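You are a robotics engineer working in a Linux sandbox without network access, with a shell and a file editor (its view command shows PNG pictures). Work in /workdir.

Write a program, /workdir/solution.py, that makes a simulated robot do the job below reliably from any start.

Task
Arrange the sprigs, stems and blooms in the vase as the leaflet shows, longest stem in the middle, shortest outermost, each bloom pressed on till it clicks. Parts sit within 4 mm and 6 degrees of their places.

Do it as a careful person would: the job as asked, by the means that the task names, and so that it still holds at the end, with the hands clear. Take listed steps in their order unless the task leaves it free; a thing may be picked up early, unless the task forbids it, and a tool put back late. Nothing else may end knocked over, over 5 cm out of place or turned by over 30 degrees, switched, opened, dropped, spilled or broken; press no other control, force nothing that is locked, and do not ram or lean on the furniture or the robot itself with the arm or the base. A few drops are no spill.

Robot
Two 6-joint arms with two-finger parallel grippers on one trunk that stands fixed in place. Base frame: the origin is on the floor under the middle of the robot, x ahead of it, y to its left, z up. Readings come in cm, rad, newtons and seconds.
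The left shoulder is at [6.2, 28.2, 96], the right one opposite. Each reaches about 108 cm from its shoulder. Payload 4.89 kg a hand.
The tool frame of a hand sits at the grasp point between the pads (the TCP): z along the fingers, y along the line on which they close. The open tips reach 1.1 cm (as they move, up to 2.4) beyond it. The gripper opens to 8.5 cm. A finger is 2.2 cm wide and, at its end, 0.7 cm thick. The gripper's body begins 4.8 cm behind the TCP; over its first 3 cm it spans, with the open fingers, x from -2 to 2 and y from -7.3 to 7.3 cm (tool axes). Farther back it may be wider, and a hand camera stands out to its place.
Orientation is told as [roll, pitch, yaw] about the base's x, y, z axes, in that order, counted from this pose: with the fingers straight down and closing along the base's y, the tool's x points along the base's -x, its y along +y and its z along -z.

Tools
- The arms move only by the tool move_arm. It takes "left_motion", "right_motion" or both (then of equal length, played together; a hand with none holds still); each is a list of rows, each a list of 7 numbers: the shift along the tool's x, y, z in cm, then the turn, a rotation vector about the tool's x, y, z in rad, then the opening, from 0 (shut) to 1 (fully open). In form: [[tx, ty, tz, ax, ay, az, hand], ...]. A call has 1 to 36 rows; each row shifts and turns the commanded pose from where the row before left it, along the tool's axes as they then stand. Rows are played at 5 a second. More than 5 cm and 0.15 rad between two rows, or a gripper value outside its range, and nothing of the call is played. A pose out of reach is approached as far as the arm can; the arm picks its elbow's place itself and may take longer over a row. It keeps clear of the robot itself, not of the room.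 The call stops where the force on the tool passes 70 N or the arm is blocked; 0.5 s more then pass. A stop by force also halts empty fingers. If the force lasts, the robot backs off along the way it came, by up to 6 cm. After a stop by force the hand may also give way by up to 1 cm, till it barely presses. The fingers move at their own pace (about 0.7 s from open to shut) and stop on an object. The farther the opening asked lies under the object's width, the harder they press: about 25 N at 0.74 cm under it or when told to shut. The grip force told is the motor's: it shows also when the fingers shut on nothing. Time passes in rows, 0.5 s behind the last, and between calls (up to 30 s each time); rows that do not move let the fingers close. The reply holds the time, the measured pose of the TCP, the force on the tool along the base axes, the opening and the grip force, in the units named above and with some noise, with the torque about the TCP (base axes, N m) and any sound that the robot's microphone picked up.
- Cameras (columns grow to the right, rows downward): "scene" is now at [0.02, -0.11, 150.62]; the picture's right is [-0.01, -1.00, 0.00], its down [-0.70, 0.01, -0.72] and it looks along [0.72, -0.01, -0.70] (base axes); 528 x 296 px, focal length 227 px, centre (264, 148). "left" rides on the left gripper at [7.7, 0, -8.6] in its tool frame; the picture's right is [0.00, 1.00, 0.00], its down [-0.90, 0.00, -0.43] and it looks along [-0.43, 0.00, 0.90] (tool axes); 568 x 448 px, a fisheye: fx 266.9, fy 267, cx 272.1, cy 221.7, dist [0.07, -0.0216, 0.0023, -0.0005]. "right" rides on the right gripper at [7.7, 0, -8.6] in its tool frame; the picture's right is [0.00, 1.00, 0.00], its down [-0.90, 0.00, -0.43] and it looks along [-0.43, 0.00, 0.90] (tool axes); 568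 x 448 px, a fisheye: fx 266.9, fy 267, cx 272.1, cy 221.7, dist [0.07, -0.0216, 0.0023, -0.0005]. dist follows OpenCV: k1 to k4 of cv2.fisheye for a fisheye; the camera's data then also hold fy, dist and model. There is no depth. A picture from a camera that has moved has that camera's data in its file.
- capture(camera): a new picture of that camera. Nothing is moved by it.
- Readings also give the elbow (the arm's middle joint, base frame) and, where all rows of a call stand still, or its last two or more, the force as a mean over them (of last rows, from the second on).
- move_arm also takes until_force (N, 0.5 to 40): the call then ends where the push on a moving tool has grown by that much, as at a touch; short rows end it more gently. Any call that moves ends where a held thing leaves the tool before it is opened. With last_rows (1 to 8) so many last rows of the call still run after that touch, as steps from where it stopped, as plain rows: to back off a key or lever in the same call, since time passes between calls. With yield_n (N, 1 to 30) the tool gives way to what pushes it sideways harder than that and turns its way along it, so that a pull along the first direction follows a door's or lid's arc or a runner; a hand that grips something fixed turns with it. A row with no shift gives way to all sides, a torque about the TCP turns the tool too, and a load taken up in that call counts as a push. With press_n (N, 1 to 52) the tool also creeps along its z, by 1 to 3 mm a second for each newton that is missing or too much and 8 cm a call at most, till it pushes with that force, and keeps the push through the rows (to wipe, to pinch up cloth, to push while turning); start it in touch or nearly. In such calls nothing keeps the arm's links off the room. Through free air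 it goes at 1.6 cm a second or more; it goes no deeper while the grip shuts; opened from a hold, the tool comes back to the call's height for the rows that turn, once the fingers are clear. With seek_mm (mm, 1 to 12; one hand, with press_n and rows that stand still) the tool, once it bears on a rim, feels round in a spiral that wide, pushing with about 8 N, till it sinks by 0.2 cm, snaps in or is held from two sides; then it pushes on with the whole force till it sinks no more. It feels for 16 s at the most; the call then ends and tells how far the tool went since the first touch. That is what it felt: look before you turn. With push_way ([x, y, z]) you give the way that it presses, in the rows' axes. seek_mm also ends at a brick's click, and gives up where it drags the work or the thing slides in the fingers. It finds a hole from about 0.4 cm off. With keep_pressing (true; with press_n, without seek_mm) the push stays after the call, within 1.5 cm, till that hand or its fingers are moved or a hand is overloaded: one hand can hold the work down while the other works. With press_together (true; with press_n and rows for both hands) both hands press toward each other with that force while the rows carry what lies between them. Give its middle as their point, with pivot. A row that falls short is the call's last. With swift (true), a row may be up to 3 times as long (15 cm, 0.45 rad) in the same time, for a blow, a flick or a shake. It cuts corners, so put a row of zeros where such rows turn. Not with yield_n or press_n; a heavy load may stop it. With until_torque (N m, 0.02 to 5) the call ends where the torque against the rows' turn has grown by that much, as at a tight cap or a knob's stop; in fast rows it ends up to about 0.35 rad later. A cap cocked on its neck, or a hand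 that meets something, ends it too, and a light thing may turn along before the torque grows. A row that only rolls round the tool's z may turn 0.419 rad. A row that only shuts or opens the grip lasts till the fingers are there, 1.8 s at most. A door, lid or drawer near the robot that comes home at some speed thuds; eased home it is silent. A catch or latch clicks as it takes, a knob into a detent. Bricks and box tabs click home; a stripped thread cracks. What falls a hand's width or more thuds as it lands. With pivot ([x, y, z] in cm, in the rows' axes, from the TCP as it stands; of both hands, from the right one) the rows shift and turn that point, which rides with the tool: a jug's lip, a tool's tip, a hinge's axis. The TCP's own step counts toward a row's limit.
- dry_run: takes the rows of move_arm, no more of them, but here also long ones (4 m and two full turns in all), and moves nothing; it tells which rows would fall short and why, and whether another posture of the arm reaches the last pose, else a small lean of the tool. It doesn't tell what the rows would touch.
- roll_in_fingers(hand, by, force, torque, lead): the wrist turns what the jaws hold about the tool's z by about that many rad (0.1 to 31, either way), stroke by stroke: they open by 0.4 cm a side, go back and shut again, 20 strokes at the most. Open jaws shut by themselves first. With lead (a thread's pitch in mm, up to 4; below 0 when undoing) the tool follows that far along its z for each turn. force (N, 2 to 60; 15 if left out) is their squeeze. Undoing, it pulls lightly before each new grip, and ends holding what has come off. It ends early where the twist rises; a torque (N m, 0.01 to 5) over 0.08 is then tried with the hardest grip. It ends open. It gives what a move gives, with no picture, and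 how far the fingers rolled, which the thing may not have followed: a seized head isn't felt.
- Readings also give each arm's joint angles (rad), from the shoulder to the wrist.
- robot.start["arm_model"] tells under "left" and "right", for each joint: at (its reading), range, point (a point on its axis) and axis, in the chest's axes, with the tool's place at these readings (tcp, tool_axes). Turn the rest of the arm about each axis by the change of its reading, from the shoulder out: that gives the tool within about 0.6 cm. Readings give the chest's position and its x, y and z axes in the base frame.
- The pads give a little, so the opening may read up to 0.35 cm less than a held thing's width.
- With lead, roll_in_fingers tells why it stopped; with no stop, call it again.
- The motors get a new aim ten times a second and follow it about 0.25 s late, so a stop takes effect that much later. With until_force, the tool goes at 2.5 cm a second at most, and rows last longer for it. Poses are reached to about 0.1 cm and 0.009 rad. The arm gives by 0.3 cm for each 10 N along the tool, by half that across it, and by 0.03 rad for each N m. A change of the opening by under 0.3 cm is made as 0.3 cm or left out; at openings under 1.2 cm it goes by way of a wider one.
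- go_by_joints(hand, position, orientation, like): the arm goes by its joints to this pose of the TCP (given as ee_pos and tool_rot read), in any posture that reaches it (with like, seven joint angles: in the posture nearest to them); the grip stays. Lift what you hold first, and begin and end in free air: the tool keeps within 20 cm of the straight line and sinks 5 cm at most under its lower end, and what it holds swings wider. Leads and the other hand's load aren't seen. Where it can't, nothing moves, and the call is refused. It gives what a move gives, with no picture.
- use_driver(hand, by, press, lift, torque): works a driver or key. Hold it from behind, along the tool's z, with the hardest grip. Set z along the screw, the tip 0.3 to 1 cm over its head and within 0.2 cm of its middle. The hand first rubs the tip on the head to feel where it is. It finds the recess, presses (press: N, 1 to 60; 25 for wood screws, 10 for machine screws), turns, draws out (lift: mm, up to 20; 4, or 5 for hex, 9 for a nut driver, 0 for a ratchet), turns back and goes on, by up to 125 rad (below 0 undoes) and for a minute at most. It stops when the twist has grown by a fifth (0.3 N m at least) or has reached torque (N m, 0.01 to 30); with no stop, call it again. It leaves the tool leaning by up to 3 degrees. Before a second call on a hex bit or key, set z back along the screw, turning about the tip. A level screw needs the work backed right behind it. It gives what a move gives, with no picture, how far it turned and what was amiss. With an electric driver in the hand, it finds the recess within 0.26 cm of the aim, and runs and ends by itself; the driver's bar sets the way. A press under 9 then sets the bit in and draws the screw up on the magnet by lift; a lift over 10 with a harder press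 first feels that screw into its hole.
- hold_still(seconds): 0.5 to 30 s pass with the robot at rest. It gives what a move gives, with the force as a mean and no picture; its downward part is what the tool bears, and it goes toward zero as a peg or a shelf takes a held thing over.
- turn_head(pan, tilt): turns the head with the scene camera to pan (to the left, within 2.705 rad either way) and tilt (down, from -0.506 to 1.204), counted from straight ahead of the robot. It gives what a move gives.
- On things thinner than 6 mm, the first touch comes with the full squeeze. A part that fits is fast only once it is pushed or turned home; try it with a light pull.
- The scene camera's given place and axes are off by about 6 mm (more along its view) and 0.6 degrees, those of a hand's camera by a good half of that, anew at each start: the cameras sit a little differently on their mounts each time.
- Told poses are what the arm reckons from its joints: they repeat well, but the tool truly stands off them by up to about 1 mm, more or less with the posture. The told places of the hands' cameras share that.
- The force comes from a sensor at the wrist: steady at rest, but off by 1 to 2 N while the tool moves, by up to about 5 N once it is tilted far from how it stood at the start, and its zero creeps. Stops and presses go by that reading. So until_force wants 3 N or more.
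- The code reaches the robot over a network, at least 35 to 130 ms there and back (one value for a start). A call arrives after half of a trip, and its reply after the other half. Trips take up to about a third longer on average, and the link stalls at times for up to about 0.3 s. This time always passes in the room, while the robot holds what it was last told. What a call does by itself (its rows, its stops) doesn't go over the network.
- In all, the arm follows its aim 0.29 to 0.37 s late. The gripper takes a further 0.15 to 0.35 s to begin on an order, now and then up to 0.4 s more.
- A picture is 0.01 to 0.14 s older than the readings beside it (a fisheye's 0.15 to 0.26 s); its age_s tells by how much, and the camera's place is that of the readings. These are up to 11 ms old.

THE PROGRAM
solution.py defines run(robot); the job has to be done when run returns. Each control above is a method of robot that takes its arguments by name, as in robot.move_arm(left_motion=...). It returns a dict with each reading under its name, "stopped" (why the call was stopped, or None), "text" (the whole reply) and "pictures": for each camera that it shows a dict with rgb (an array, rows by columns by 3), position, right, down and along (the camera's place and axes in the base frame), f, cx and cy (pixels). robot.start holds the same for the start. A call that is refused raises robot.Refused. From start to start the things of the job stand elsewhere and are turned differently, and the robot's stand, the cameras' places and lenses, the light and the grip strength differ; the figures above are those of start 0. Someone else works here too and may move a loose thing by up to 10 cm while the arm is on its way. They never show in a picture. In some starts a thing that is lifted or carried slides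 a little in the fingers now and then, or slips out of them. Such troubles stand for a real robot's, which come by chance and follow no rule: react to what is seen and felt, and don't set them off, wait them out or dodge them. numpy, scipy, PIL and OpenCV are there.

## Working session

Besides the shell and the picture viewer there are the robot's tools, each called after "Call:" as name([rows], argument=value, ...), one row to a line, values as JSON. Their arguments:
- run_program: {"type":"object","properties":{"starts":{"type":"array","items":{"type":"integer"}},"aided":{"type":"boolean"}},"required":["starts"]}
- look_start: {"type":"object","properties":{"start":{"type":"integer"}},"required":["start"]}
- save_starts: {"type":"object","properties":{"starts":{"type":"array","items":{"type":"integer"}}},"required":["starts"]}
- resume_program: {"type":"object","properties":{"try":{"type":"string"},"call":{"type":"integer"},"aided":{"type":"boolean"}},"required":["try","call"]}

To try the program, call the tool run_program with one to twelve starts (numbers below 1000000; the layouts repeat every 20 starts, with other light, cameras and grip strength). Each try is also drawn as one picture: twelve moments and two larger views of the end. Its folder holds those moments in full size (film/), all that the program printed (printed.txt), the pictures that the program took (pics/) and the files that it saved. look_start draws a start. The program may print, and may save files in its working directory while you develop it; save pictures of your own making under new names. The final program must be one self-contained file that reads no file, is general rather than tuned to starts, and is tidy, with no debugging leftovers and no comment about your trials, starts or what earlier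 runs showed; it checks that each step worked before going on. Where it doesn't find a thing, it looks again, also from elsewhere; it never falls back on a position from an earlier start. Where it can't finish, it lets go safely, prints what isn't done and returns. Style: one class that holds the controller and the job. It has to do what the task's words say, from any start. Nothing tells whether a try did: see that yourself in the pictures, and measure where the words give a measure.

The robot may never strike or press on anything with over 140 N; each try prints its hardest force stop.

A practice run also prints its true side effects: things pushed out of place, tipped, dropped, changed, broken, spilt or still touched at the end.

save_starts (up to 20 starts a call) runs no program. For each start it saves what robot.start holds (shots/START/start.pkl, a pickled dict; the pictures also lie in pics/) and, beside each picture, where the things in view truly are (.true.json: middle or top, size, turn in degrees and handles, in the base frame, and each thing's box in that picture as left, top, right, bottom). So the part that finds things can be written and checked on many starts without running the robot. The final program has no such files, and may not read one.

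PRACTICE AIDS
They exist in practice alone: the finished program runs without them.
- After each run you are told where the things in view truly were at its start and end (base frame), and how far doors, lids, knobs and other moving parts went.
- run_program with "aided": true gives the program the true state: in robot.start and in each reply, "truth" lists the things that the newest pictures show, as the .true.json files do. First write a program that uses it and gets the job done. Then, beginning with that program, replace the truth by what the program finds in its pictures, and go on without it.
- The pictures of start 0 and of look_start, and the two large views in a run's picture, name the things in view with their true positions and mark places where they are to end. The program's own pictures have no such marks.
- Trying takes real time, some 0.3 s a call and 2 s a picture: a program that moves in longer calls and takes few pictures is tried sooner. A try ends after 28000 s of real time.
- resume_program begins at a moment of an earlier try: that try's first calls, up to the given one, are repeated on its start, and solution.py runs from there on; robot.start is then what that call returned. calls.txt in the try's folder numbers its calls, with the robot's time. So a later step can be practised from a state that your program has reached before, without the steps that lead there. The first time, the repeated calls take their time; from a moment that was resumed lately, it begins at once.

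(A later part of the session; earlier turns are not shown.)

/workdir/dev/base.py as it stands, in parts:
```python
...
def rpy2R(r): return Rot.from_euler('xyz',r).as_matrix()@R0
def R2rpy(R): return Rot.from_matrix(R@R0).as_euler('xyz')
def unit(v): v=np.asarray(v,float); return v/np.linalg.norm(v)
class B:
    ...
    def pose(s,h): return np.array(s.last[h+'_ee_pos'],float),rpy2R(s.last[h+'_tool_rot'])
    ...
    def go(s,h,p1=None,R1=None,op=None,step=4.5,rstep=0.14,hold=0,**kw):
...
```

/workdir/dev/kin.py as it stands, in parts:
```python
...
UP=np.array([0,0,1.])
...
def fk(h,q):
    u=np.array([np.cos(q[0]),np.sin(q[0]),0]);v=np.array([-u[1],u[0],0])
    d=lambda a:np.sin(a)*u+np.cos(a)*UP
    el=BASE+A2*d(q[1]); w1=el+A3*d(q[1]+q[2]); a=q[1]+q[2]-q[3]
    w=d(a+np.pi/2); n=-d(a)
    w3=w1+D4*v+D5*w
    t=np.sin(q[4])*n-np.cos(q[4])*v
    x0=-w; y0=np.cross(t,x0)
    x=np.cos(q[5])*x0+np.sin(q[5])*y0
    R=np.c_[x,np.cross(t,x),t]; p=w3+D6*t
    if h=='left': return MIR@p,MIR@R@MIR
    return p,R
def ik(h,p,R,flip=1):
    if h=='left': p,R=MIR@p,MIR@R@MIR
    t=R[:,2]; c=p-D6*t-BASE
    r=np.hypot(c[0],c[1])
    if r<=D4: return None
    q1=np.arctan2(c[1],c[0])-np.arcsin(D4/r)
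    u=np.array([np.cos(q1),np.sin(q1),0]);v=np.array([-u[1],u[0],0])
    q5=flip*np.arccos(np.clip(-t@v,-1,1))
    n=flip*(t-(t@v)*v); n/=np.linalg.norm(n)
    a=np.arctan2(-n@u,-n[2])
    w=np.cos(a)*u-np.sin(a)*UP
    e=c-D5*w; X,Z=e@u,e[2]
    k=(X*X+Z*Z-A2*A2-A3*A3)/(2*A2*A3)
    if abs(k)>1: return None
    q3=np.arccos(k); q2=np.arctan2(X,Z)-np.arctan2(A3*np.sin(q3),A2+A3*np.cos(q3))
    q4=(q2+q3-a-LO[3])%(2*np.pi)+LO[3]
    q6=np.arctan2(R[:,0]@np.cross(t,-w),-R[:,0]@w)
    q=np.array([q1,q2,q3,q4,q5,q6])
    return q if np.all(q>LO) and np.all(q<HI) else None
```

```bash
cd /workdir; sed -i 's/t=np.sin(q\[4\])\*n-np.cos(q\[4\])\*v/t=np.sin(q[4])*n+np.cos(q[4])*v/; s/np.clip(-t@v,-1,1)/np.clip(t@v,-1,1)/' dev/kin.py
cat >> dev/base.py <<'E'
def project(cam,P):
    P=np.asarray(P,float)-cam['position']
    x,y,z=P@cam['right'],P@cam['down'],P@cam['along']
    if cam.get('model')!='fisheye': return np.stack([cam['cx']+cam['f']*x/z,cam['cy']+cam['f']*y/z],-1)
    r=np.hypot(x,y)+1e-9; t=np.arctan2(r,z); k=cam['dist']; t2=t*t
    d=t*(1+t2*(k[0]+t2*(k[1]+t2*(k[2]+t2*k[3]))))/r
    return np.stack([cam['cx']+cam['f']*x*d,cam['cy']+cam['fy']*y*d],-1)
def rays(cam,uv):
    uv=np.asarray(uv,float)
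    x=(uv[...,0]-cam['cx'])/cam['f']; y=(uv[...,1]-cam['cy'])/cam.get('fy',cam['f'])
    if cam.get('model')!='fisheye':
        v=np.stack([x,y,np.ones_like(x)],-1)
    else:
        d=np.hypot(x,y)+1e-9; t=d.copy(); k=cam['dist']
        for _ in range(8):
            t2=t*t; t=d/(1+t2*(k[0]+t2*(k[1]+t2*(k[2]+t2*k[3]))))
        v=np.stack([x/d*np.sin(t),y/d*np.sin(t),np.cos(t)],-1)
    v=v@np.array([cam['right'],cam['down'],cam['along']])
    return v/np.linalg.norm(v,axis=-1,keepdims=True)
CAM_P=np.array([7.7,0,-8.6]); CAM_A=unit([-0.4305,0,0.9026])
def cam_pose(target,az,el,dist,roll=0.,up=1):
    """tool pose so that the camera looks at target from azimuth az, elevation el; up=1: fingers above the line of sight"""
    a=-np.array([np.cos(el)*np.cos(az),np.cos(el)*np.sin(az),np.sin(el)])
    r=up*np.array([np.sin(az),-np.cos(az),0.])
    r=Rot.from_rotvec(a*roll).apply(r)
    W=np.c_[r,np.cross(a,r),a]; T=np.c_[[0,1,0],np.cross(CAM_A,[0,1,0]),CAM_A]
    R=W@T.T
    return np.asarray(target)-dist*a-R@CAM_P,R
def snap(b,h,name):
    r=b.r.capture(camera=h); c=r['pictures'][h]
    c['tcp'],c['R']=b.pose(h); c['hand']=h; c['state']={k:v for k,v in b.last.items() if k not in('pictures','text')}
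    c['truth']=r.get('truth')
    pickle.dump(c,open(name+'.pkl','wb')); return c
E
python3 - <<'E'
import sys; sys.path.insert(0,'/workdir/dev')
from kin import *; from base import *
np.set_printoptions(precision=3,suppress=True)
q=[0.34, 0.34, 1.663, 2.573, 1.759, 0.286]; p,R=fk('right',q); print(p,R2rpy(R),ik('right',p,R))
for az in (180,140,220):
  for el in (90,65,45):
    p,R=cam_pose([77,4,80.5],np.radians(az),np.radians(el),20); print(az,el,p,R2rpy(R),ik('right',p,R),ik('left',p,R))
E
```

```text
[ 69.992  -9.953 105.029] [ 0.001 -0.597 -0.002] [0.34  0.34  1.663 2.573 1.759 0.286]
180 90 [80.248  4.    89.423] [ 0.     0.445 -0.   ] None None
180 65 [76.172  4.    89.959] [-0.     0.009 -0.   ] [0.419 0.943 0.801 1.735 1.567 0.419] [0.327 0.822 1.025 1.839 1.568 0.327]
180 45 [72.987  4.    89.106] [ 0.   -0.34 -0.  ] [0.483 0.756 1.291 2.352 1.726 0.459] [0.381 0.66  1.469 2.447 1.695 0.361]
140 90 [79.488  1.912 89.423] [ 0.     0.445 -0.698] [0.278 1.213 0.282 1.234 1.206 0.928] None
140 65 [76.366  4.532 89.959] [ 0.     0.009 -0.698] [0.422 0.954 0.78  1.731 1.563 1.121] [ 0.321  0.821  1.027  1.84   1.574 -0.377]
140 45 [73.926  6.579 89.106] [ 0.    -0.34  -0.698] [0.552 0.903 0.966 1.98  1.893 1.232] [ 0.259  0.631  1.518  2.46   1.428 -0.417]
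220 90 [79.488  6.088 89.423] [0.    0.445 0.698] None [0.189 1.049 0.599 1.355 1.231 0.836]
220 65 [76.366  3.468 89.959] [0.    0.009 0.698] [ 0.414  0.94   0.806  1.738  1.573 -0.284] [0.331 0.831 1.009 1.836 1.563 1.029]
220 45 [73.926  1.421 89.106] [ 0.    -0.34   0.698] [ 0.369  0.714  1.375  2.412  1.463 -0.312] [0.463 0.779 1.204 2.124 1.882 1.139]
```

```bash
cd /workdir; cat > dev/e2.py <<'E'
def run(robot):
    b=B(robot); D=np.radians
    print(robot.start.get('truth') and len(robot.start['truth']), type(robot.start.get('truth')))
    V=[77.3,4.3,80.5]; k=0
    home={'left':[55,40,108],'right':[55,-40,108]}
    for h in home: b.go(h,home[h],rpy2R([0,0,0]))
    for h in ('right','left'):
        b.go(h,[70,4,100],rpy2R([0,0,0]))
        for az,el,d,ro in [(180,65,20,0),(140,65,20,0),(220,65,20,0),(180,45,20,0),(140,45,20,0.3),(220,45,20,-0.3),(180,72,26,1.2),(180,72,26,-1.2),(180,60,30,0)]:
            p,R=cam_pose(V,D(az),D(el),d,ro)
            if ik(h,p,R) is None: print('no',az,el); continue
            b.go(h,p,R,hold=1); snap(b,h,f'v{k:02d}'); k+=1
        if h=='right':
            b.go(h,[72,-10,100],rpy2R([0,0,0]))
            k2=0
            for T,az,el,d in [([85.3,-27.5,82],180,40,19),([85.3,-27.5,82],220,25,19),([85.3,-27.5,82],150,25,19),([77,-23,77],180,65,19),([77,-23,77],180,35,19),([64.2,-22.9,76],180,65,18),([64.2,-22.9,76],180,35,17),([64.2,-22.9,76],240,35,17),([64.2,-22.9,76],120,35,17)]:
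                p,R=cam_pose(T,D(az),D(el),d)
                if ik(h,p,R) is None: print('no',az,el); continue
                b.go(h,p,R,hold=1); snap(b,h,f'b{k2:02d}'); k2+=1
        else:
            b.go(h,[75,30,100],rpy2R([0,0,0]))
            k2=0
            for T,az,el,d in [([82.8,38.9,76.4],180,70,19),([82.8,38.9,76.4],130,45,19),([82.8,38.9,76.4],230,45,19),([88,38.9,76.4],180,50,17)]:
                p,R=cam_pose(T,D(az),D(el),d)
                if ik(h,p,R) is None: print('no',az,el); continue
                b.go(h,p,R,hold=1); snap(b,h,f's{k2:02d}'); k2+=1
        b.go(h,b.pose(h)[0]+[0,0,12])
        b.go(h,home[h],rpy2R([0,0,0]))
E
cat dev/base.py dev/kin.py dev/e2.py > solution.py
```

```text
(no output)
```

Call:
run_program(starts=[12], aided=true)

```text
start 12: the program ran to its end; ended at 107 s after 72 calls; force stops 0; side effects: none; picture: runs/004_start12/film.png
truly, at the start (base frame, cm): blue and white vase middle [77.3, 4.3, 77.2], turned -108.0 degrees; short flower stem middle [82.3, 34.5, 76.4], turned -95.0 degrees; medium flower stem middle [83.6, 47.9, 76.4], turned -95.0 degrees; long flower stem middle [82.8, 38.9, 76.4], turned -95.0 degrees; medium flower stem middle [81.9, 30.0, 76.4], turned -95.0 degrees; short flower stem middle [83.2, 43.4, 76.4], turned -95.0 degrees; leaf sprig middle [92.3, -0.2, 75.2], turned -21.0 degrees; leaf sprig middle [85.1, -23.6, 80.4], turned -155.0 degrees; leaf sprig middle [85.5, -31.4, 80.3], turned -130.0 degrees; pink bloom middle [77.0, -27.5, 76.8], turned -180.0 degrees; yellow bloom middle [66.8, -11.9, 76.8], turned -164.0 degrees; orange bloom middle [77.0, -19.5, 76.8], turned -180.0 degrees; purple bloom middle [73.5, -34.2, 76.8], turned -176.0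 degrees; red bloom middle [64.2, -22.9, 75.5], turned 12.0 degrees; bloom board middle [77.5, -23.5, 75.5], turned -90.0 degrees; stem board middle [82.8, 38.9, 75.2], turned -95.0 degrees
truly, at the end (base frame, cm): blue and white vase middle [77.3, 4.3, 77.2], turned -108.0 degrees; short flower stem middle [82.3, 34.5, 76.4], turned -95.0 degrees; medium flower stem middle [83.6, 47.9, 76.4], turned -95.0 degrees; long flower stem middle [82.8, 38.9, 76.4], turned -95.0 degrees; medium flower stem middle [81.9, 30.0, 76.4], turned -95.0 degrees; short flower stem middle [83.2, 43.4, 76.4], turned -95.0 degrees; leaf sprig middle [92.3, -0.2, 75.2], turned -21.0 degrees; leaf sprig middle [85.1, -23.6, 80.4], turned -155.0 degrees; leaf sprig middle [85.5, -31.4, 80.3], turned -130.0 degrees; pink bloom middle [77.0, -27.5, 76.8], turned -180.0 degrees; yellow bloom middle [66.8, -11.9, 76.8], turned -164.0 degrees; orange bloom middle [77.0, -19.5, 76.8], turned -180.0 degrees; purple bloom middle [73.5, -34.2, 76.8], turned -176.0 degrees; red bloom middle [64.2, -22.9, 75.5], turned 12.0 degrees; stem board middle [82.8, 38.9, 75.2], turned -95.0 degrees; bloom board middle [77.5, -23.5, 75.5], turned -90.0 degrees
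2 -0.   ] F [0.5, -0.6, 0.8] gap 8.5 0.1 t 51.2 stop None
go right [ 62.71 -20.31  82.06] err [0.   0.01 0.05] [-0.002 -0.005  0.   ] F [0.1, 0.0, -0.4] gap 8.5 0.0 t 55.3 stop None
go right [ 62.71 -20.3   94.11] err [ 0.02 -0.04 -0.12] [ 0.003  0.006 -0.004] F [0.3, 0.0, -1.0] gap 8.5 0.0 t 56.7 stop None
go right [ 55. -40. 108.] err [-0.05 -0.05  0.06] [ 0.002 -0.003  0.002] F [0.2, 0.0, -0.1] gap 8.5 0.1 t 59.3 stop None
go left [ 70.   4. 100.] err [0.06 0.06 0.  ] [0. 0. 0.] F [-0.5, 0.0, -0.1] gap 8.5 0.0 t 62.6 stop None
go left [76.47  4.3  89.96] err [-0.02 -0.08  0.02] [-0.    -0.002  0.   ] F [-0.5, -0.3, -0.1] gap 8.5 0.1 t 65.0 stop None
go left [76.67  4.83 89.96] err [-0.04  0.05 -0.03] [-0.003 -0.    -0.002] F [-0.3, -0.3, -0.2] gap 8.5 0.1 t 67.0 stop None
go left [76.67  3.77 89.96] err [-0.05  0.04  0.02] [ 0.003 -0.    -0.   ] F [-0.7, 0.3, -0.3] gap 8.5 0.1 t 70.0 stop None
go left [73.29  4.3  89.11] err [ 0.05 -0.07  0.04] [0.002 0.    0.001] F [0.1, 0.2, 1.3] gap 8.5 0.1 t 72.2 stop None
go left [73.53  6.21 89.  ] err [-0.02  0.07 -0.03] [0.    0.002 0.001] F [0.1, 0.5, 1.1] gap 8.5 0.0 t 74.6 stop None
go left [73.53  2.39 89.  ] err [ 0.04 -0.1   0.01] [-0.002  0.003 -0.001] F [0.0, 1.1, 1.9] gap 8.5 0.0 t 78.4 stop None
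go left [73.81  1.27 95.06] err [-0.07  0.08  0.  ] [-0.001 -0.002  0.003] F [-0.1, -0.4, 0.5] gap 8.5 0.0 t 82.7 stop None
go left [73.81  7.33 95.06] err [-0.06 -0.07 -0.01] [ 0.001 -0.001  0.   ] F [-0.3, 0.1, -0.4] gap 8.5 0.1 t 87.3 stop None
go left [70.65  4.3  98.51] err [ 0.1   0.03 -0.04] [-0.005  0.006  0.002] F [-0.3, 0.4, -0.1] gap 8.5 0.0 t 90.1 stop None
go left [ 75.  30. 100.] err [-0.04  0.03  0.12] [ 0.004 -0.007 -0.002] F [-0.4, -0.3, 0.3] gap 8.5 0.1 t 92.3 stop None
go left [83.14 38.9  84.96] err [-0.04  0.03 -0.06] [0.002 0.004 0.005] F [-0.7, -0.5, -0.7] gap 8.5 0.0 t 94.2 stop None
go left [80.68 41.43 84.3 ] err [-0.05 -0.06  0.07] [ 0.003 -0.003 -0.006] F [0.1, 0.0, 0.5] gap 8.5 0.0 t 96.6 stop None
go left [80.68 36.37 84.3 ] err [ 0.12  0.05 -0.02] [-0.007 -0.004  0.001] F [-0.3, 0.4, 1.2] gap 8.5 0.0 t 100.2 stop None
go left [86.68 38.9  83.02] err [-0.07  0.02  0.06] [0.003 0.009 0.003] F [-0.4, -0.5, 0.9] gap 8.5 0.0 t 102.6 stop None
go left [86.61 38.92 95.08] err [-0.05 -0.01  0.02] [ 0.    -0.002  0.001] F [-0.9, -0.2, 1.0] gap 8.5 0.1 t 104.2 stop None
go left [ 55.  40. 108.] err [-0.04  0.02 -0.11] [ 0.002 -0.004  0.   ] F [-0.3, -0.2, 0.2] gap 8.5 0.1 t 106.5 stop None
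```

```bash
cd /workdir; ls runs
```

```text
002_start1
003_start0
004_start12
```

```bash
cd /workdir; cat > dev/mp.py <<'E'
import sys,cv2,numpy as np,pickle
# usage: mp.py out cols scale files...   (pkl snapshots, turned so that up is up)
out,cols,sc=sys.argv[1],int(sys.argv[2]),float(sys.argv[3])
ims=[]
for f in sys.argv[4:]:
    c=pickle.load(open(f,'rb')); im=c['rgb'][...,::-1].copy()
    if c['down'][2]>0 or abs(c['down'][2])<0.2: im=im[::-1,::-1].copy()
    im=cv2.resize(im,None,fx=sc,fy=sc,interpolation=cv2.INTER_CUBIC if sc>1 else cv2.INTER_AREA)
    cv2.putText(im,f.split('/')[-1],(5,15),0,0.5,(0,255,255),1)
    ims.append(im)
while len(ims)%cols: ims.append(ims[0]*0)
cv2.imwrite(out,np.vstack([np.hstack(ims[i:i+cols]) for i in range(0,len(ims),cols)]))
E
ls runs/004_start12; head -3 runs/004_start12/printed.txt; grep no runs/004_start12/printed.txt; python3 dev/mp.py dev/m.png 3 1.1 runs/004_start12/b*.pkl
```

```text
b00.pkl
b01.pkl
b02.pkl
b03.pkl
b04.pkl
b05.pkl
b06.pkl
b07.pkl
b08.pkl
calls.txt
film
film.png
pics
printed.txt
s00.pkl
s01.pkl
s02.pkl
s03.pkl
solution.py
v00.pkl
v01.pkl
v02.pkl
v03.pkl
v04.pkl
v05.pkl
v06.pkl
v07.pkl
v08.pkl
v09.pkl
v10.pkl
v11.pkl
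v12.pkl
v13.pkl
v14.pkl
v15.pkl
v16.pkl
v17.pkl
16 <class 'list'>
go left [ 55.  40. 108.] err [-0.06  0.    0.08] [-0.004  0.     0.   ] F [-0.4, -0.1, -0.4] gap 8.5 0.1 t 1.5 stop None
go right [ 55. -40. 108.] err [ 0.01 -0.06  0.03] [ 0.001 -0.004  0.   ] F [-0.1, -0.5, -0.3] gap 8.5 0.1 t 2.6 stop None
```

View /workdir/dev/m.png

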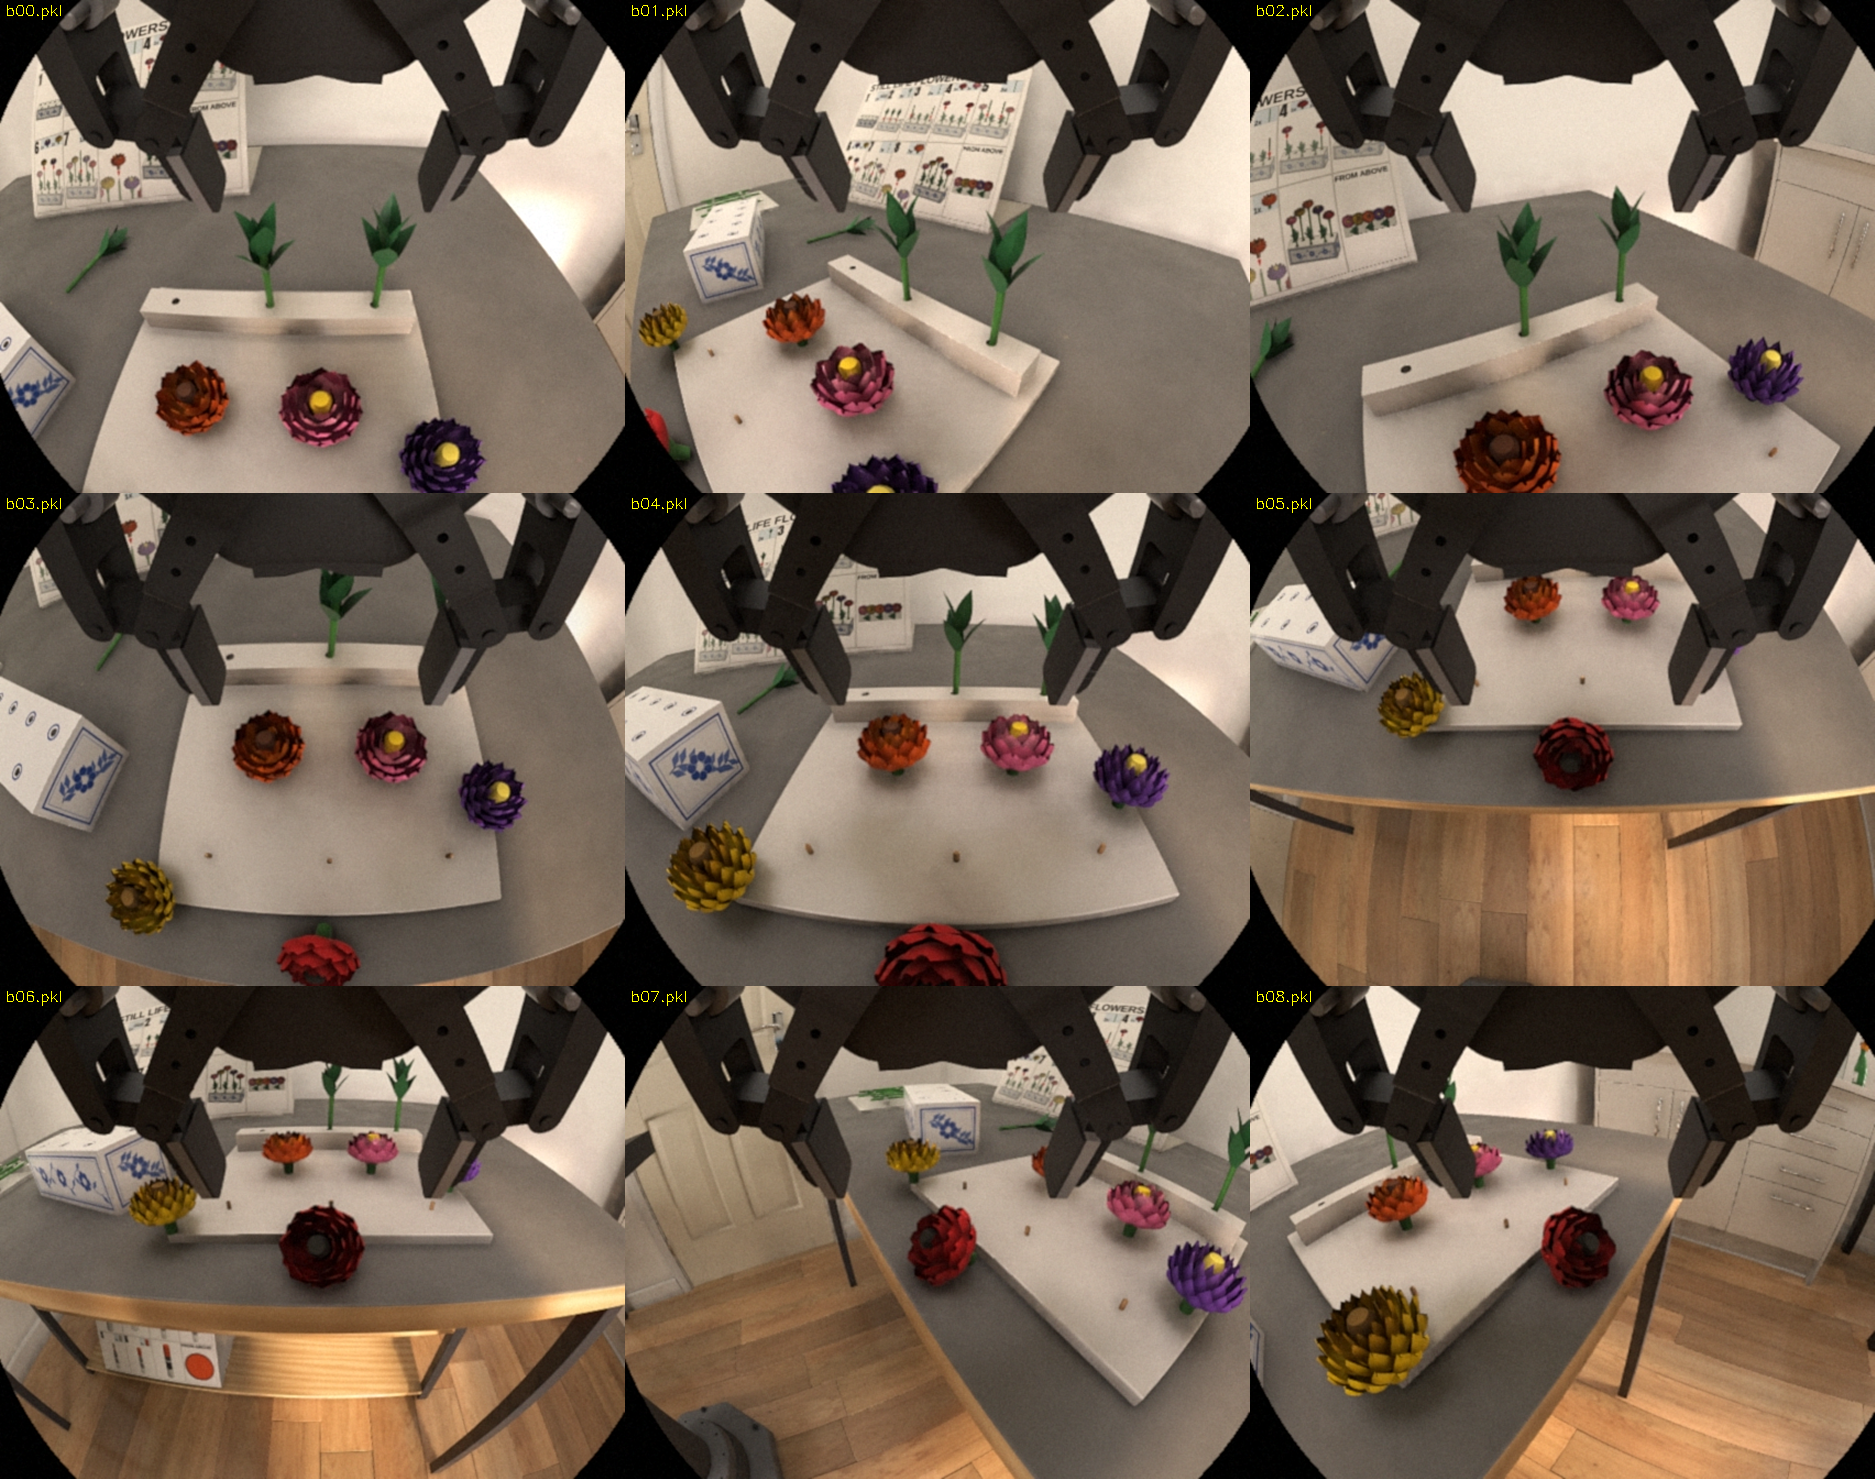

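```bash
cd /workdir; cat > dev/a1.py <<'E'
import sys; sys.path.insert(0,'/workdir/dev')
from kin import *; from base import *
import glob
np.set_printoptions(precision=3,suppress=True,linewidth=150)
cams=[pickle.load(open(f,'rb')) for f in sorted(glob.glob('runs/004_start12/v*.pkl'))]
yaw=np.radians(-108); ex=np.array([np.cos(yaw),np.sin(yaw),0]); ey=np.cross(UP,ex); C=np.array([77.3,4.3,80.5])
X,Y=np.meshgrid(np.arange(-11,11,0.025),np.arange(5,-5,-0.025))
ims=[]
for c in [cams[0],cams[3],cams[9],cams[13]]:
    uv=project(c,C+X[...,None]*ex+Y[...,None]*ey).astype(np.float32)
    ims.append(cv2.remap(c['rgb'],uv[...,0],uv[...,1],cv2.INTER_CUBIC))
cv2.imwrite('dev/m.png',np.vstack([np.hstack(ims[:2]),np.hstack(ims[2:])])[...,::-1])
for c in cams:
    print(c['hand'],c['R'].T@(c['position']-c['tcp']),c['R'].T@c['along'],c['R'].T@c['right'],c['age_s'])
print(cams[0]['truth'][:2])
E
python3 dev/a1.py
```

```text
right [ 7.933  0.048 -8.515] [-0.432 -0.001  0.902] [0.001 1.    0.001] 0.177
right [ 7.924 -0.018 -8.546] [-0.43  -0.     0.903] [0.001 1.    0.001] 0.167
right [ 7.892  0.031 -8.531] [-0.431 -0.     0.902] [0.    1.    0.001] 0.168
right [ 7.935  0.026 -8.514] [-0.431 -0.001  0.902] [0.001 1.    0.001] 0.18
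right [ 7.934 -0.029 -8.534] [-0.431  0.002  0.902] [ 0.002  1.    -0.001] 0.169
right [ 7.885  0.012 -8.535] [-0.431 -0.     0.902] [0.002 1.    0.001] 0.177
right [ 7.929 -0.011 -8.498] [-0.432  0.001  0.902] [ 0.001  1.    -0.001] 0.183
right [ 7.872  0.072 -8.531] [-0.43  -0.001  0.903] [-0.     1.     0.001] 0.175
right [ 7.913  0.03  -8.511] [-0.431  0.     0.902] [ 0.  1. -0.] 0.176
left [ 7.771  0.06  -8.616] [-0.431 -0.     0.902] [0.001 1.    0.001] 0.224
left [ 7.746 -0.005 -8.636] [-0.431  0.001  0.903] [ 0.001  1.    -0.   ] 0.227
left [ 7.711  0.078 -8.616] [-0.431 -0.002  0.902] [0.    1.    0.002] 0.204
left [ 7.727  0.057 -8.652] [-0.431  0.001  0.902] [ 0.002  1.    -0.001] 0.217
left [ 7.759 -0.059 -8.64 ] [-0.432  0.001  0.902] [ 0.002  1.    -0.001] 0.219
left [ 7.688  0.1   -8.647] [-0.431 -0.001  0.902] [-0.001  1.     0.001] 0.207
left [ 7.77  -0.06  -8.572] [-0.431  0.001  0.902] [ 0.     1.    -0.001] 0.223
left [ 7.639  0.064 -8.66 ] [-0.429 -0.     0.903] [0.001 1.    0.001] 0.218
left [ 7.741  0.064 -8.628] [-0.432  0.     0.902] [0.001 1.    0.   ] 0.206
[{'name': 'blue and white vase', 'centre': [77.3, 4.3, 77.2], 'size': [20.0, 7.6, 6.5], 'yaw': -108.0, 'tilt': 0, 'foot_top_z': [74.0, 80.5]}, {'name': 'short flower stem', 'centre': [82.3, 34.5, 76.4], 'size': [0.6, 0.5, 11.3], 'yaw': -95.0, 'tilt': 90, 'foot_top_z': [76.1, 76.6]}]
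```

View /workdir/dev/m.png

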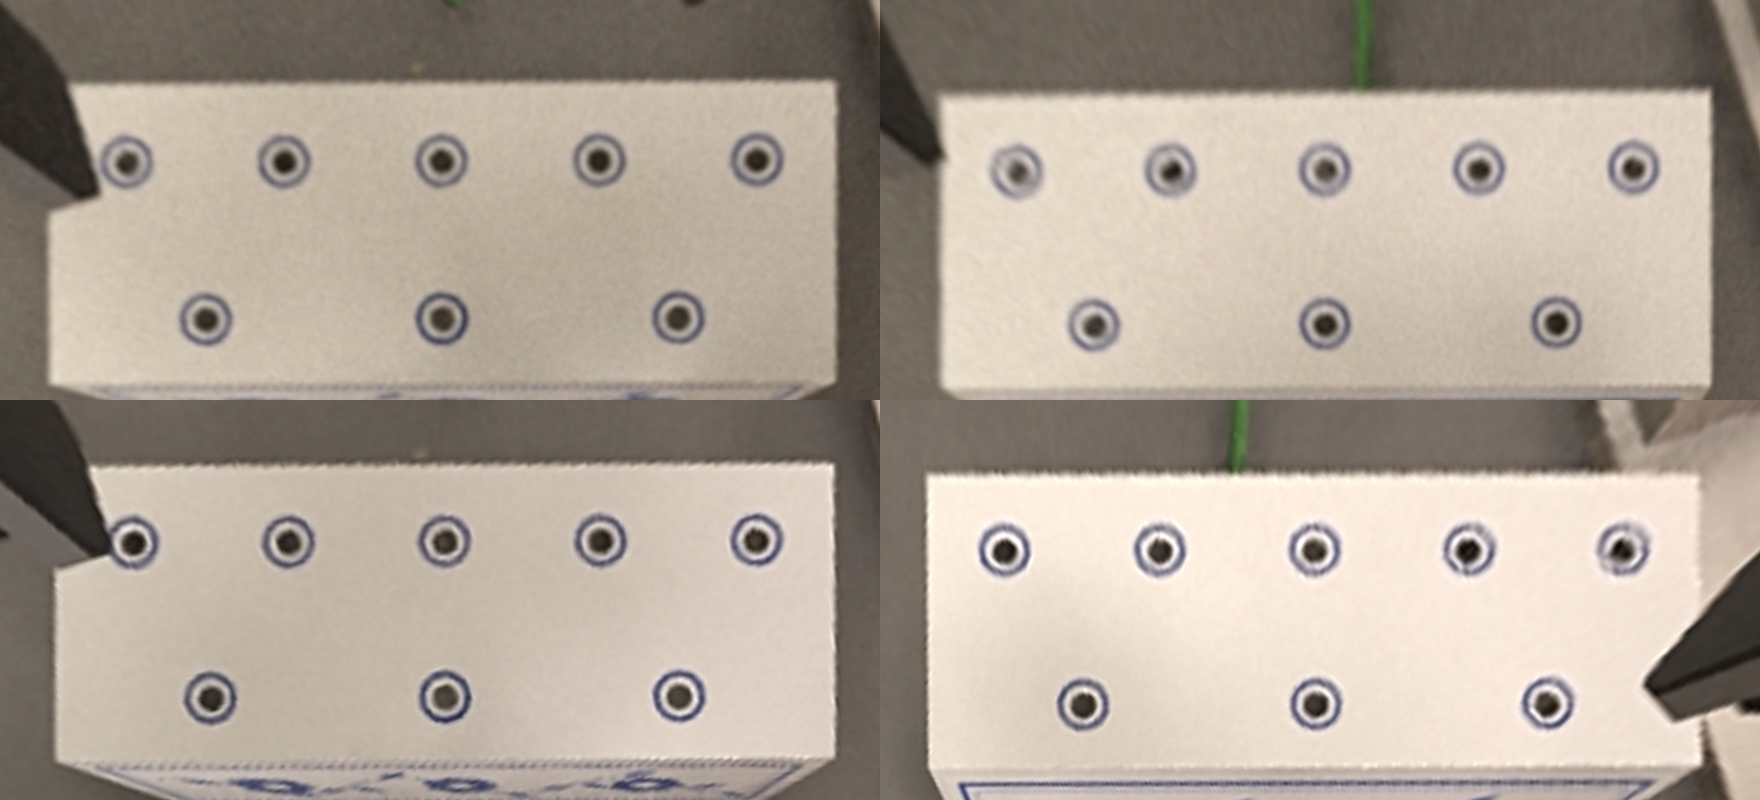

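```bash
cd /workdir; cat > dev/a2.py <<'E'
import sys; sys.path.insert(0,'/workdir/dev')
from kin import *; from base import *
import glob
from scipy.optimize import least_squares
np.set_printoptions(precision=3,suppress=True,linewidth=150)
cams=[pickle.load(open(f,'rb')) for f in sorted(glob.glob('runs/004_start12/v*.pkl'))]
H=np.array([[-8,2,0],[-4,2,0],[0,2,0],[4,2,0],[8,2,0],[-6,-2,0],[0,-2,0],[6,-2,0.]])
def holes(v): return Rot.from_rotvec([0,0,v[3]]).apply(H)+v[:3]
v0=np.array([77.3,4.3,80.5,np.radians(-108)])
S=0.04; g=np.arange(-22,23)*S; r=np.hypot(*np.meshgrid(g,g))
T=cv2.GaussianBlur((1-0.8*(r<0.31)-0.6*(abs(r-0.58)<0.07)).astype(np.float32),(0,0),1.5)
G=np.arange(-42,43)*S; X,Y=np.meshgrid(G,G)
obs=[]
for i,c in enumerate(cams):
    for k,h in enumerate(holes(v0)):
        uv=project(c,h+np.stack([X,Y,0*X],-1)).astype(np.float32)
        p=cv2.remap(c['rgb'][...,0].astype(np.float32),uv[...,0],uv[...,1],cv2.INTER_CUBIC)
        m=cv2.matchTemplate(p,T,cv2.TM_CCOEFF_NORMED); y,x=np.unravel_index(m.argmax(),m.shape)
        if m.max()<0.75 or min(x,y)==0 or max(x,y)==40: continue
        dx=0.5*(m[y,x-1]-m[y,x+1])/(m[y,x-1]-2*m[y,x]+m[y,x+1]); dy=0.5*(m[y-1,x]-m[y+1,x])/(m[y-1,x]-2*m[y,x]+m[y+1,x])
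        obs.append((i,k,project(c,h+[(x+dx-20)*S,(y+dy-20)*S,0]),m.max()))
print(len(obs),np.percentile([o[3] for o in obs],[5,50,95]))
def corr(c,e):
    A=np.c_[c['right'],c['down'],c['along']]; d=dict(c); d['position']=c['position']+A@e[:3]
    A=A@Rot.from_rotvec(e[3:6]).as_matrix(); d['right'],d['down'],d['along']=A.T; return d
def res(x,perview=False,two=False):
    cs=[corr(c,x[4:10] if c['hand']=='left' else x[10:16]) for c in cams]
    Hs=holes(x[:4]); Hl=Hs+(x[16:19] if two else 0)
    return np.concatenate([project(cs[i],(Hl if cams[i]['hand']=='left' else Hs)[k])-uv for i,k,uv,_ in obs])
for two in (False,True):
    x0=np.r_[v0,np.zeros(15)]
    s=least_squares(lambda x:np.r_[res(x,two=two),x[4:]*1e-3],x0); print(s.x[:4],np.degrees(s.x[3]),'\nL',s.x[4:10],'\nR',s.x[10:16],s.x[16:]); R=res(s.x,two=two).reshape(-1,2)
    print('rms',R.std())
    for i in range(len(cams)):
        m=[o[0]==i for o in obs]; print(i,sum(m),R[m].mean(0),R[m].std(0))
E
python3 dev/a2.py
```

```text
89 [0.93  0.96  0.979]
[77.021  4.487 80.451 -1.878] -107.60676940382683 
L [ 0.147  0.053 -0.379 -0.006 -0.001 -0.003] 
R [-0.211  0.275  0.044 -0.017  0.008 -0.001] [0. 0. 0.]
rms 0.23318750455916593
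0 0 [nan nan] [nan nan]
1 5 [-0.475 -0.184] [0.204 0.089]
2 1 [-0.165  0.07 ] [0. 0.]
3 0 [nan nan] [nan nan]
4 1 [-0.878 -0.233] [0. 0.]
5 3 [0.739 0.289] [0.271 0.163]
6 0 [nan nan] [nan nan]
7 8 [0.153 0.022] [0.14  0.143]
8 0 [nan nan] [nan nan]
9 7 [0.135 0.116] [0.043 0.021]
10 8 [ 0.193 -0.101] [0.062 0.037]
11 8 [-0.022 -0.035] [0.07  0.052]
12 8 [-0.225 -0.186] [0.038 0.118]
13 8 [0.355 0.136] [0.026 0.088]
14 8 [-0.333  0.008] [0.168 0.055]
15 8 [0.109 0.074] [0.025 0.039]
16 8 [-0.007  0.096] [0.071 0.034]
17 8 [-0.19  -0.084] [0.038 0.069]
[77.067  4.46  80.579 -1.882] -107.85866230076533 
L [ 0.166  0.039 -0.381 -0.006 -0.001  0.001] 
R [-0.126  0.619 -0.096 -0.004  0.002  0.001] [-0.062  0.033 -0.126]
rms 0.14223507966287993
0 0 [nan nan] [nan nan]
1 5 [ 0.081 -0.037] [0.047 0.02 ]
2 1 [-0.331 -0.237] [0. 0.]
3 0 [nan nan] [nan nan]
4 1 [-0.243  0.165] [0. 0.]
5 3 [0.088 0.052] [0.025 0.056]
6 0 [nan nan] [nan nan]
7 8 [-0.012  0.013] [0.039 0.057]
8 0 [nan nan] [nan nan]
9 7 [0.13  0.051] [0.041 0.021]
10 8 [ 0.05  -0.148] [0.049 0.039]
11 8 [ 0.098 -0.022] [0.052 0.049]
12 8 [-0.257 -0.2  ] [0.032 0.071]
13 8 [0.17  0.174] [0.044 0.055]
14 8 [-0.2    0.096] [0.107 0.046]
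15 8 [0.002 0.056] [0.04 0.05]
16 8 [0.156 0.144] [0.063 0.034]
17 8 [-0.128 -0.144] [0.039 0.066]/workdir/dev/a2.py:35: RuntimeWarning: Mean of empty slice.
  m=[o[0]==i for o in obs]; print(i,sum(m),R[m].mean(0),R[m].std(0))
numpy/_core/_methods.py:136: RuntimeWarning: invalid value encountered in divide
  ret = um.true_divide(
numpy/_core/_methods.py:222: RuntimeWarning: Degrees of freedom <= 0 for slice
  ret = _var(a, axis=axis, dtype=dtype, out=out, ddof=ddof,
numpy/_core/_methods.py:180: RuntimeWarning: invalid value encountered in divide
  arrmean = um.true_divide(arrmean, div, out=arrmean,
numpy/_core/_methods.py:211: RuntimeWarning: invalid value encountered in divide
  ret = um.true_divide(
```

```bash
cd /workdir; sed -i 's/np.arange(-42,43)/np.arange(-62,63)/; s/max(x,y)==40/max(x,y)==80/; s/dx-20/dx-40/; s/dy-20/dy-40/' dev/a2.py; python3 dev/a2.py 2>&1 | grep -v '^[0-9]* 8 ' ; python3 dev/a2.py | tail -18
```

```text
142 [0.914 0.958 0.98 ]
[77.039  4.479 80.515 -1.882] -107.82804603235114 
L [ 0.139  0.158 -0.438 -0.003 -0.001  0.   ] 
R [-0.135  0.545 -0.053 -0.006  0.003  0.001] [0. 0. 0.]
rms 0.3064970483975955
1 7 [-0.076 -0.118] [0.048 0.04 ]
9 7 [0.111 0.066] [0.068 0.018]
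[77.073  4.465 80.573 -1.882] -107.83083022361386 
L [ 0.165  0.039 -0.381 -0.006 -0.001  0.   ] 
R [-0.162  0.658 -0.103 -0.003  0.003  0.001] [-0.068  0.028 -0.12 ]
rms 0.14344464468687237
1 7 [ 0.196 -0.081] [0.043 0.033]
9 7 [0.131 0.051] [0.04  0.021]
0 8 [-0.182 -0.099] [0.127 0.06 ]
1 7 [ 0.196 -0.081] [0.043 0.033]
2 8 [-0.111 -0.079] [0.052 0.06 ]
3 8 [-0.04   0.235] [0.059 0.066]
4 8 [-0.053  0.037] [0.092 0.038]
5 8 [ 0.224 -0.072] [0.096 0.075]
6 8 [ 0.02  -0.031] [0.059 0.045]
7 8 [-0.09   0.142] [0.037 0.044]
8 8 [ 0.064 -0.063] [0.05  0.037]
9 7 [0.131 0.051] [0.04  0.021]
10 8 [ 0.051 -0.147] [0.049 0.038]
11 8 [ 0.099 -0.023] [0.053 0.05 ]
12 8 [-0.253 -0.2  ] [0.028 0.076]
13 8 [0.172 0.174] [0.04  0.054]
14 8 [-0.198  0.097] [0.112 0.044]
15 8 [-0.002  0.056] [0.039 0.048]
16 8 [0.153 0.144] [0.064 0.033]
17 8 [-0.132 -0.144] [0.037 0.067]
```

```bash
cd /workdir; cat >> dev/kin.py <<'E'
def jgo(b,h,p1,R1,op=None,hold=1):
    p,R=b.pose(h); q0=np.delete(b.last[h+'_joint angles'],2); q1=ik(h,np.array(p1,float),R1)
    assert q1 is not None,(h,p1)
    if op is not None: b.op[h]=op
    n=2
    while True:
        P=[(p,R)]+[fk(h,q0+(q1-q0)*i/n) for i in range(1,n+1)]
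        rows=[[*(a[1].T@(c[0]-a[0])),*Rot.from_matrix(a[1].T@c[1]).as_rotvec(),b.op[h]] for a,c in zip(P,P[1:])]
        r=np.array(rows)
        if np.linalg.norm(r[:,:3],axis=1).max()<4.9 and np.linalg.norm(r[:,3:6],axis=1).max()<0.147: break
        n+=1
    rows=r.tolist()+[[0,0,0,0,0,0,b.op[h]]]*hold
    for i in range(0,len(rows),36):
        b.last=b.r.move_arm(**{h+'_motion':rows[i:i+36]})
        if b.last['stopped']: break
    q,Q=b.pose(h)
    print('jgo',h,np.round(p1,2),'n',n,'err',np.round(q-p1,2),np.round(Rot.from_matrix(Q@R1.T).as_rotvec(),3),'F',b.last[h+'_wrist_force'],'gap',b.last[h+'_finger_gap'],'t',b.last['time'],'stop',b.last['stopped'])
def frame(z,x):
    z=unit(z); y=unit(np.cross(z,x)); return np.c_[np.cross(y,z),y,z]
def tr(b,key):
    return [(t['name'],t['centre'],t['yaw'],t['tilt']) for t in (b.last.get('truth') or []) if key in t['name']]
E
cat > dev/e3.py <<'E'
import time
def run(robot):
    b=B(robot); D=np.radians; t0=time.time()
    V=[t for t in robot.start['truth'] if 'vase' in t['name']][0]['centre']
    dn=rpy2R([0,0,0])
    def show(tag,P,tz):
        p,R=cam_pose([P[0],P[1],tz+4],D(135),D(5),20)
        jgo(b,'left',p,R,op=1)
        for k,yaw in enumerate((45,0,-45,-90)):
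            jgo(b,'right',P,rpy2R([0,0,D(yaw)]),hold=2); snap(b,'left',f'{tag}L{k}')
            if k==0: snap(b,'right',f'{tag}R')
    if V[0]==77.3:   # sprig
        jgo(b,'left',[50,30,105],dn)
        jgo(b,'right',[85.1,-23.6,93],dn,op=0.55)
        for z in (87,85.5,84):
            b.go('right',[85.1,-23.6,z],dn,op=0.5); b.go('right',op=0.0,hold=3); snap(b,'right',f'g{z}')
            if z>84: b.go('right',op=0.5,hold=2)
        b.go('right',[85.1,-23.6,95],dn)
        show('sp',[62,-5,102],96)
    elif V[0]==81.2:  # bloom
        jgo(b,'left',[50,30,105],dn)
        jgo(b,'right',[77,-19.5,88],rpy2R([0,0,D(90)]),op=0.8)
        b.go('right',[77,-19.5,78.5],op=0.8,hold=1); snap(b,'right','pre')
        b.go('right',op=0.5,hold=3); snap(b,'right','g')
        b.go('right',[77,-19.5,92])
        show('bl',[62,-5,102],99)
    else:
        a=np.array([np.cos(D(-7)),np.sin(D(-7)),0]); c=np.array([83.2,29.0,76.4])
        g=c-a*2.0; R=frame([0,0,-1],-a)
        jgo(b,'right',[55,-30,105],dn)
        jgo(b,'left',g+[0,0,8],R,op=0.3)
        b.go('left',g+[0,0,1.5],R,hold=1); snap(b,'left','pre')
        b.go('left',op=0,hold=3); snap(b,'left','g')
        b.go('left',g+[0,0,15])
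        a=unit([0,-.866,.5]); R=frame([0,-.5,-.866],-a); P=np.array([62,4,100.])
        jgo(b,'left',P,R,hold=2)
        top=P+R[:,2]*1.5+a*7.65
        for k,(az,el) in enumerate([(215,15),(235,45)]):
            p,Rr=cam_pose(top,D(az),D(el),22); jgo(b,'right',p,Rr,hold=2); snap(b,'right',f'stR{k}')
        Rr=frame([0,.5,-.866],[0,1,0]); G=top-a*2.0-Rr[:,2]*1.2
        jgo(b,'right',G-Rr[:,2]*7,Rr,op=0.4)
        b.go('right',G,Rr,hold=1); print(b.last['text']); snap(b,'right','ho0'); snap(b,'left','ho1')
        b.go('right',op=0,hold=3); print(b.last['left_wrist_force'])
        b.go('left',op=0.5,hold=2); b.go('left',P-R[:,2]*6)
        jgo(b,'left',[50,30,105],dn)
        R=rpy2R([0,D(-30),0]); P=[62,-5,102]
        p,Rl=cam_pose([62,-5,100],D(135),D(5),22)
        jgo(b,'right',P,R); jgo(b,'left',p,Rl,op=1)
        for k,yaw in enumerate((45,-45)):
            jgo(b,'right',P,rpy2R([0,D(-30),D(yaw)]),hold=2); snap(b,'left',f'stL{k}')
        snap(b,'right','stR')
    print('real',time.time()-t0)
E
cat dev/base.py dev/kin.py dev/e3.py > solution.py
```

```text
(no output)
```

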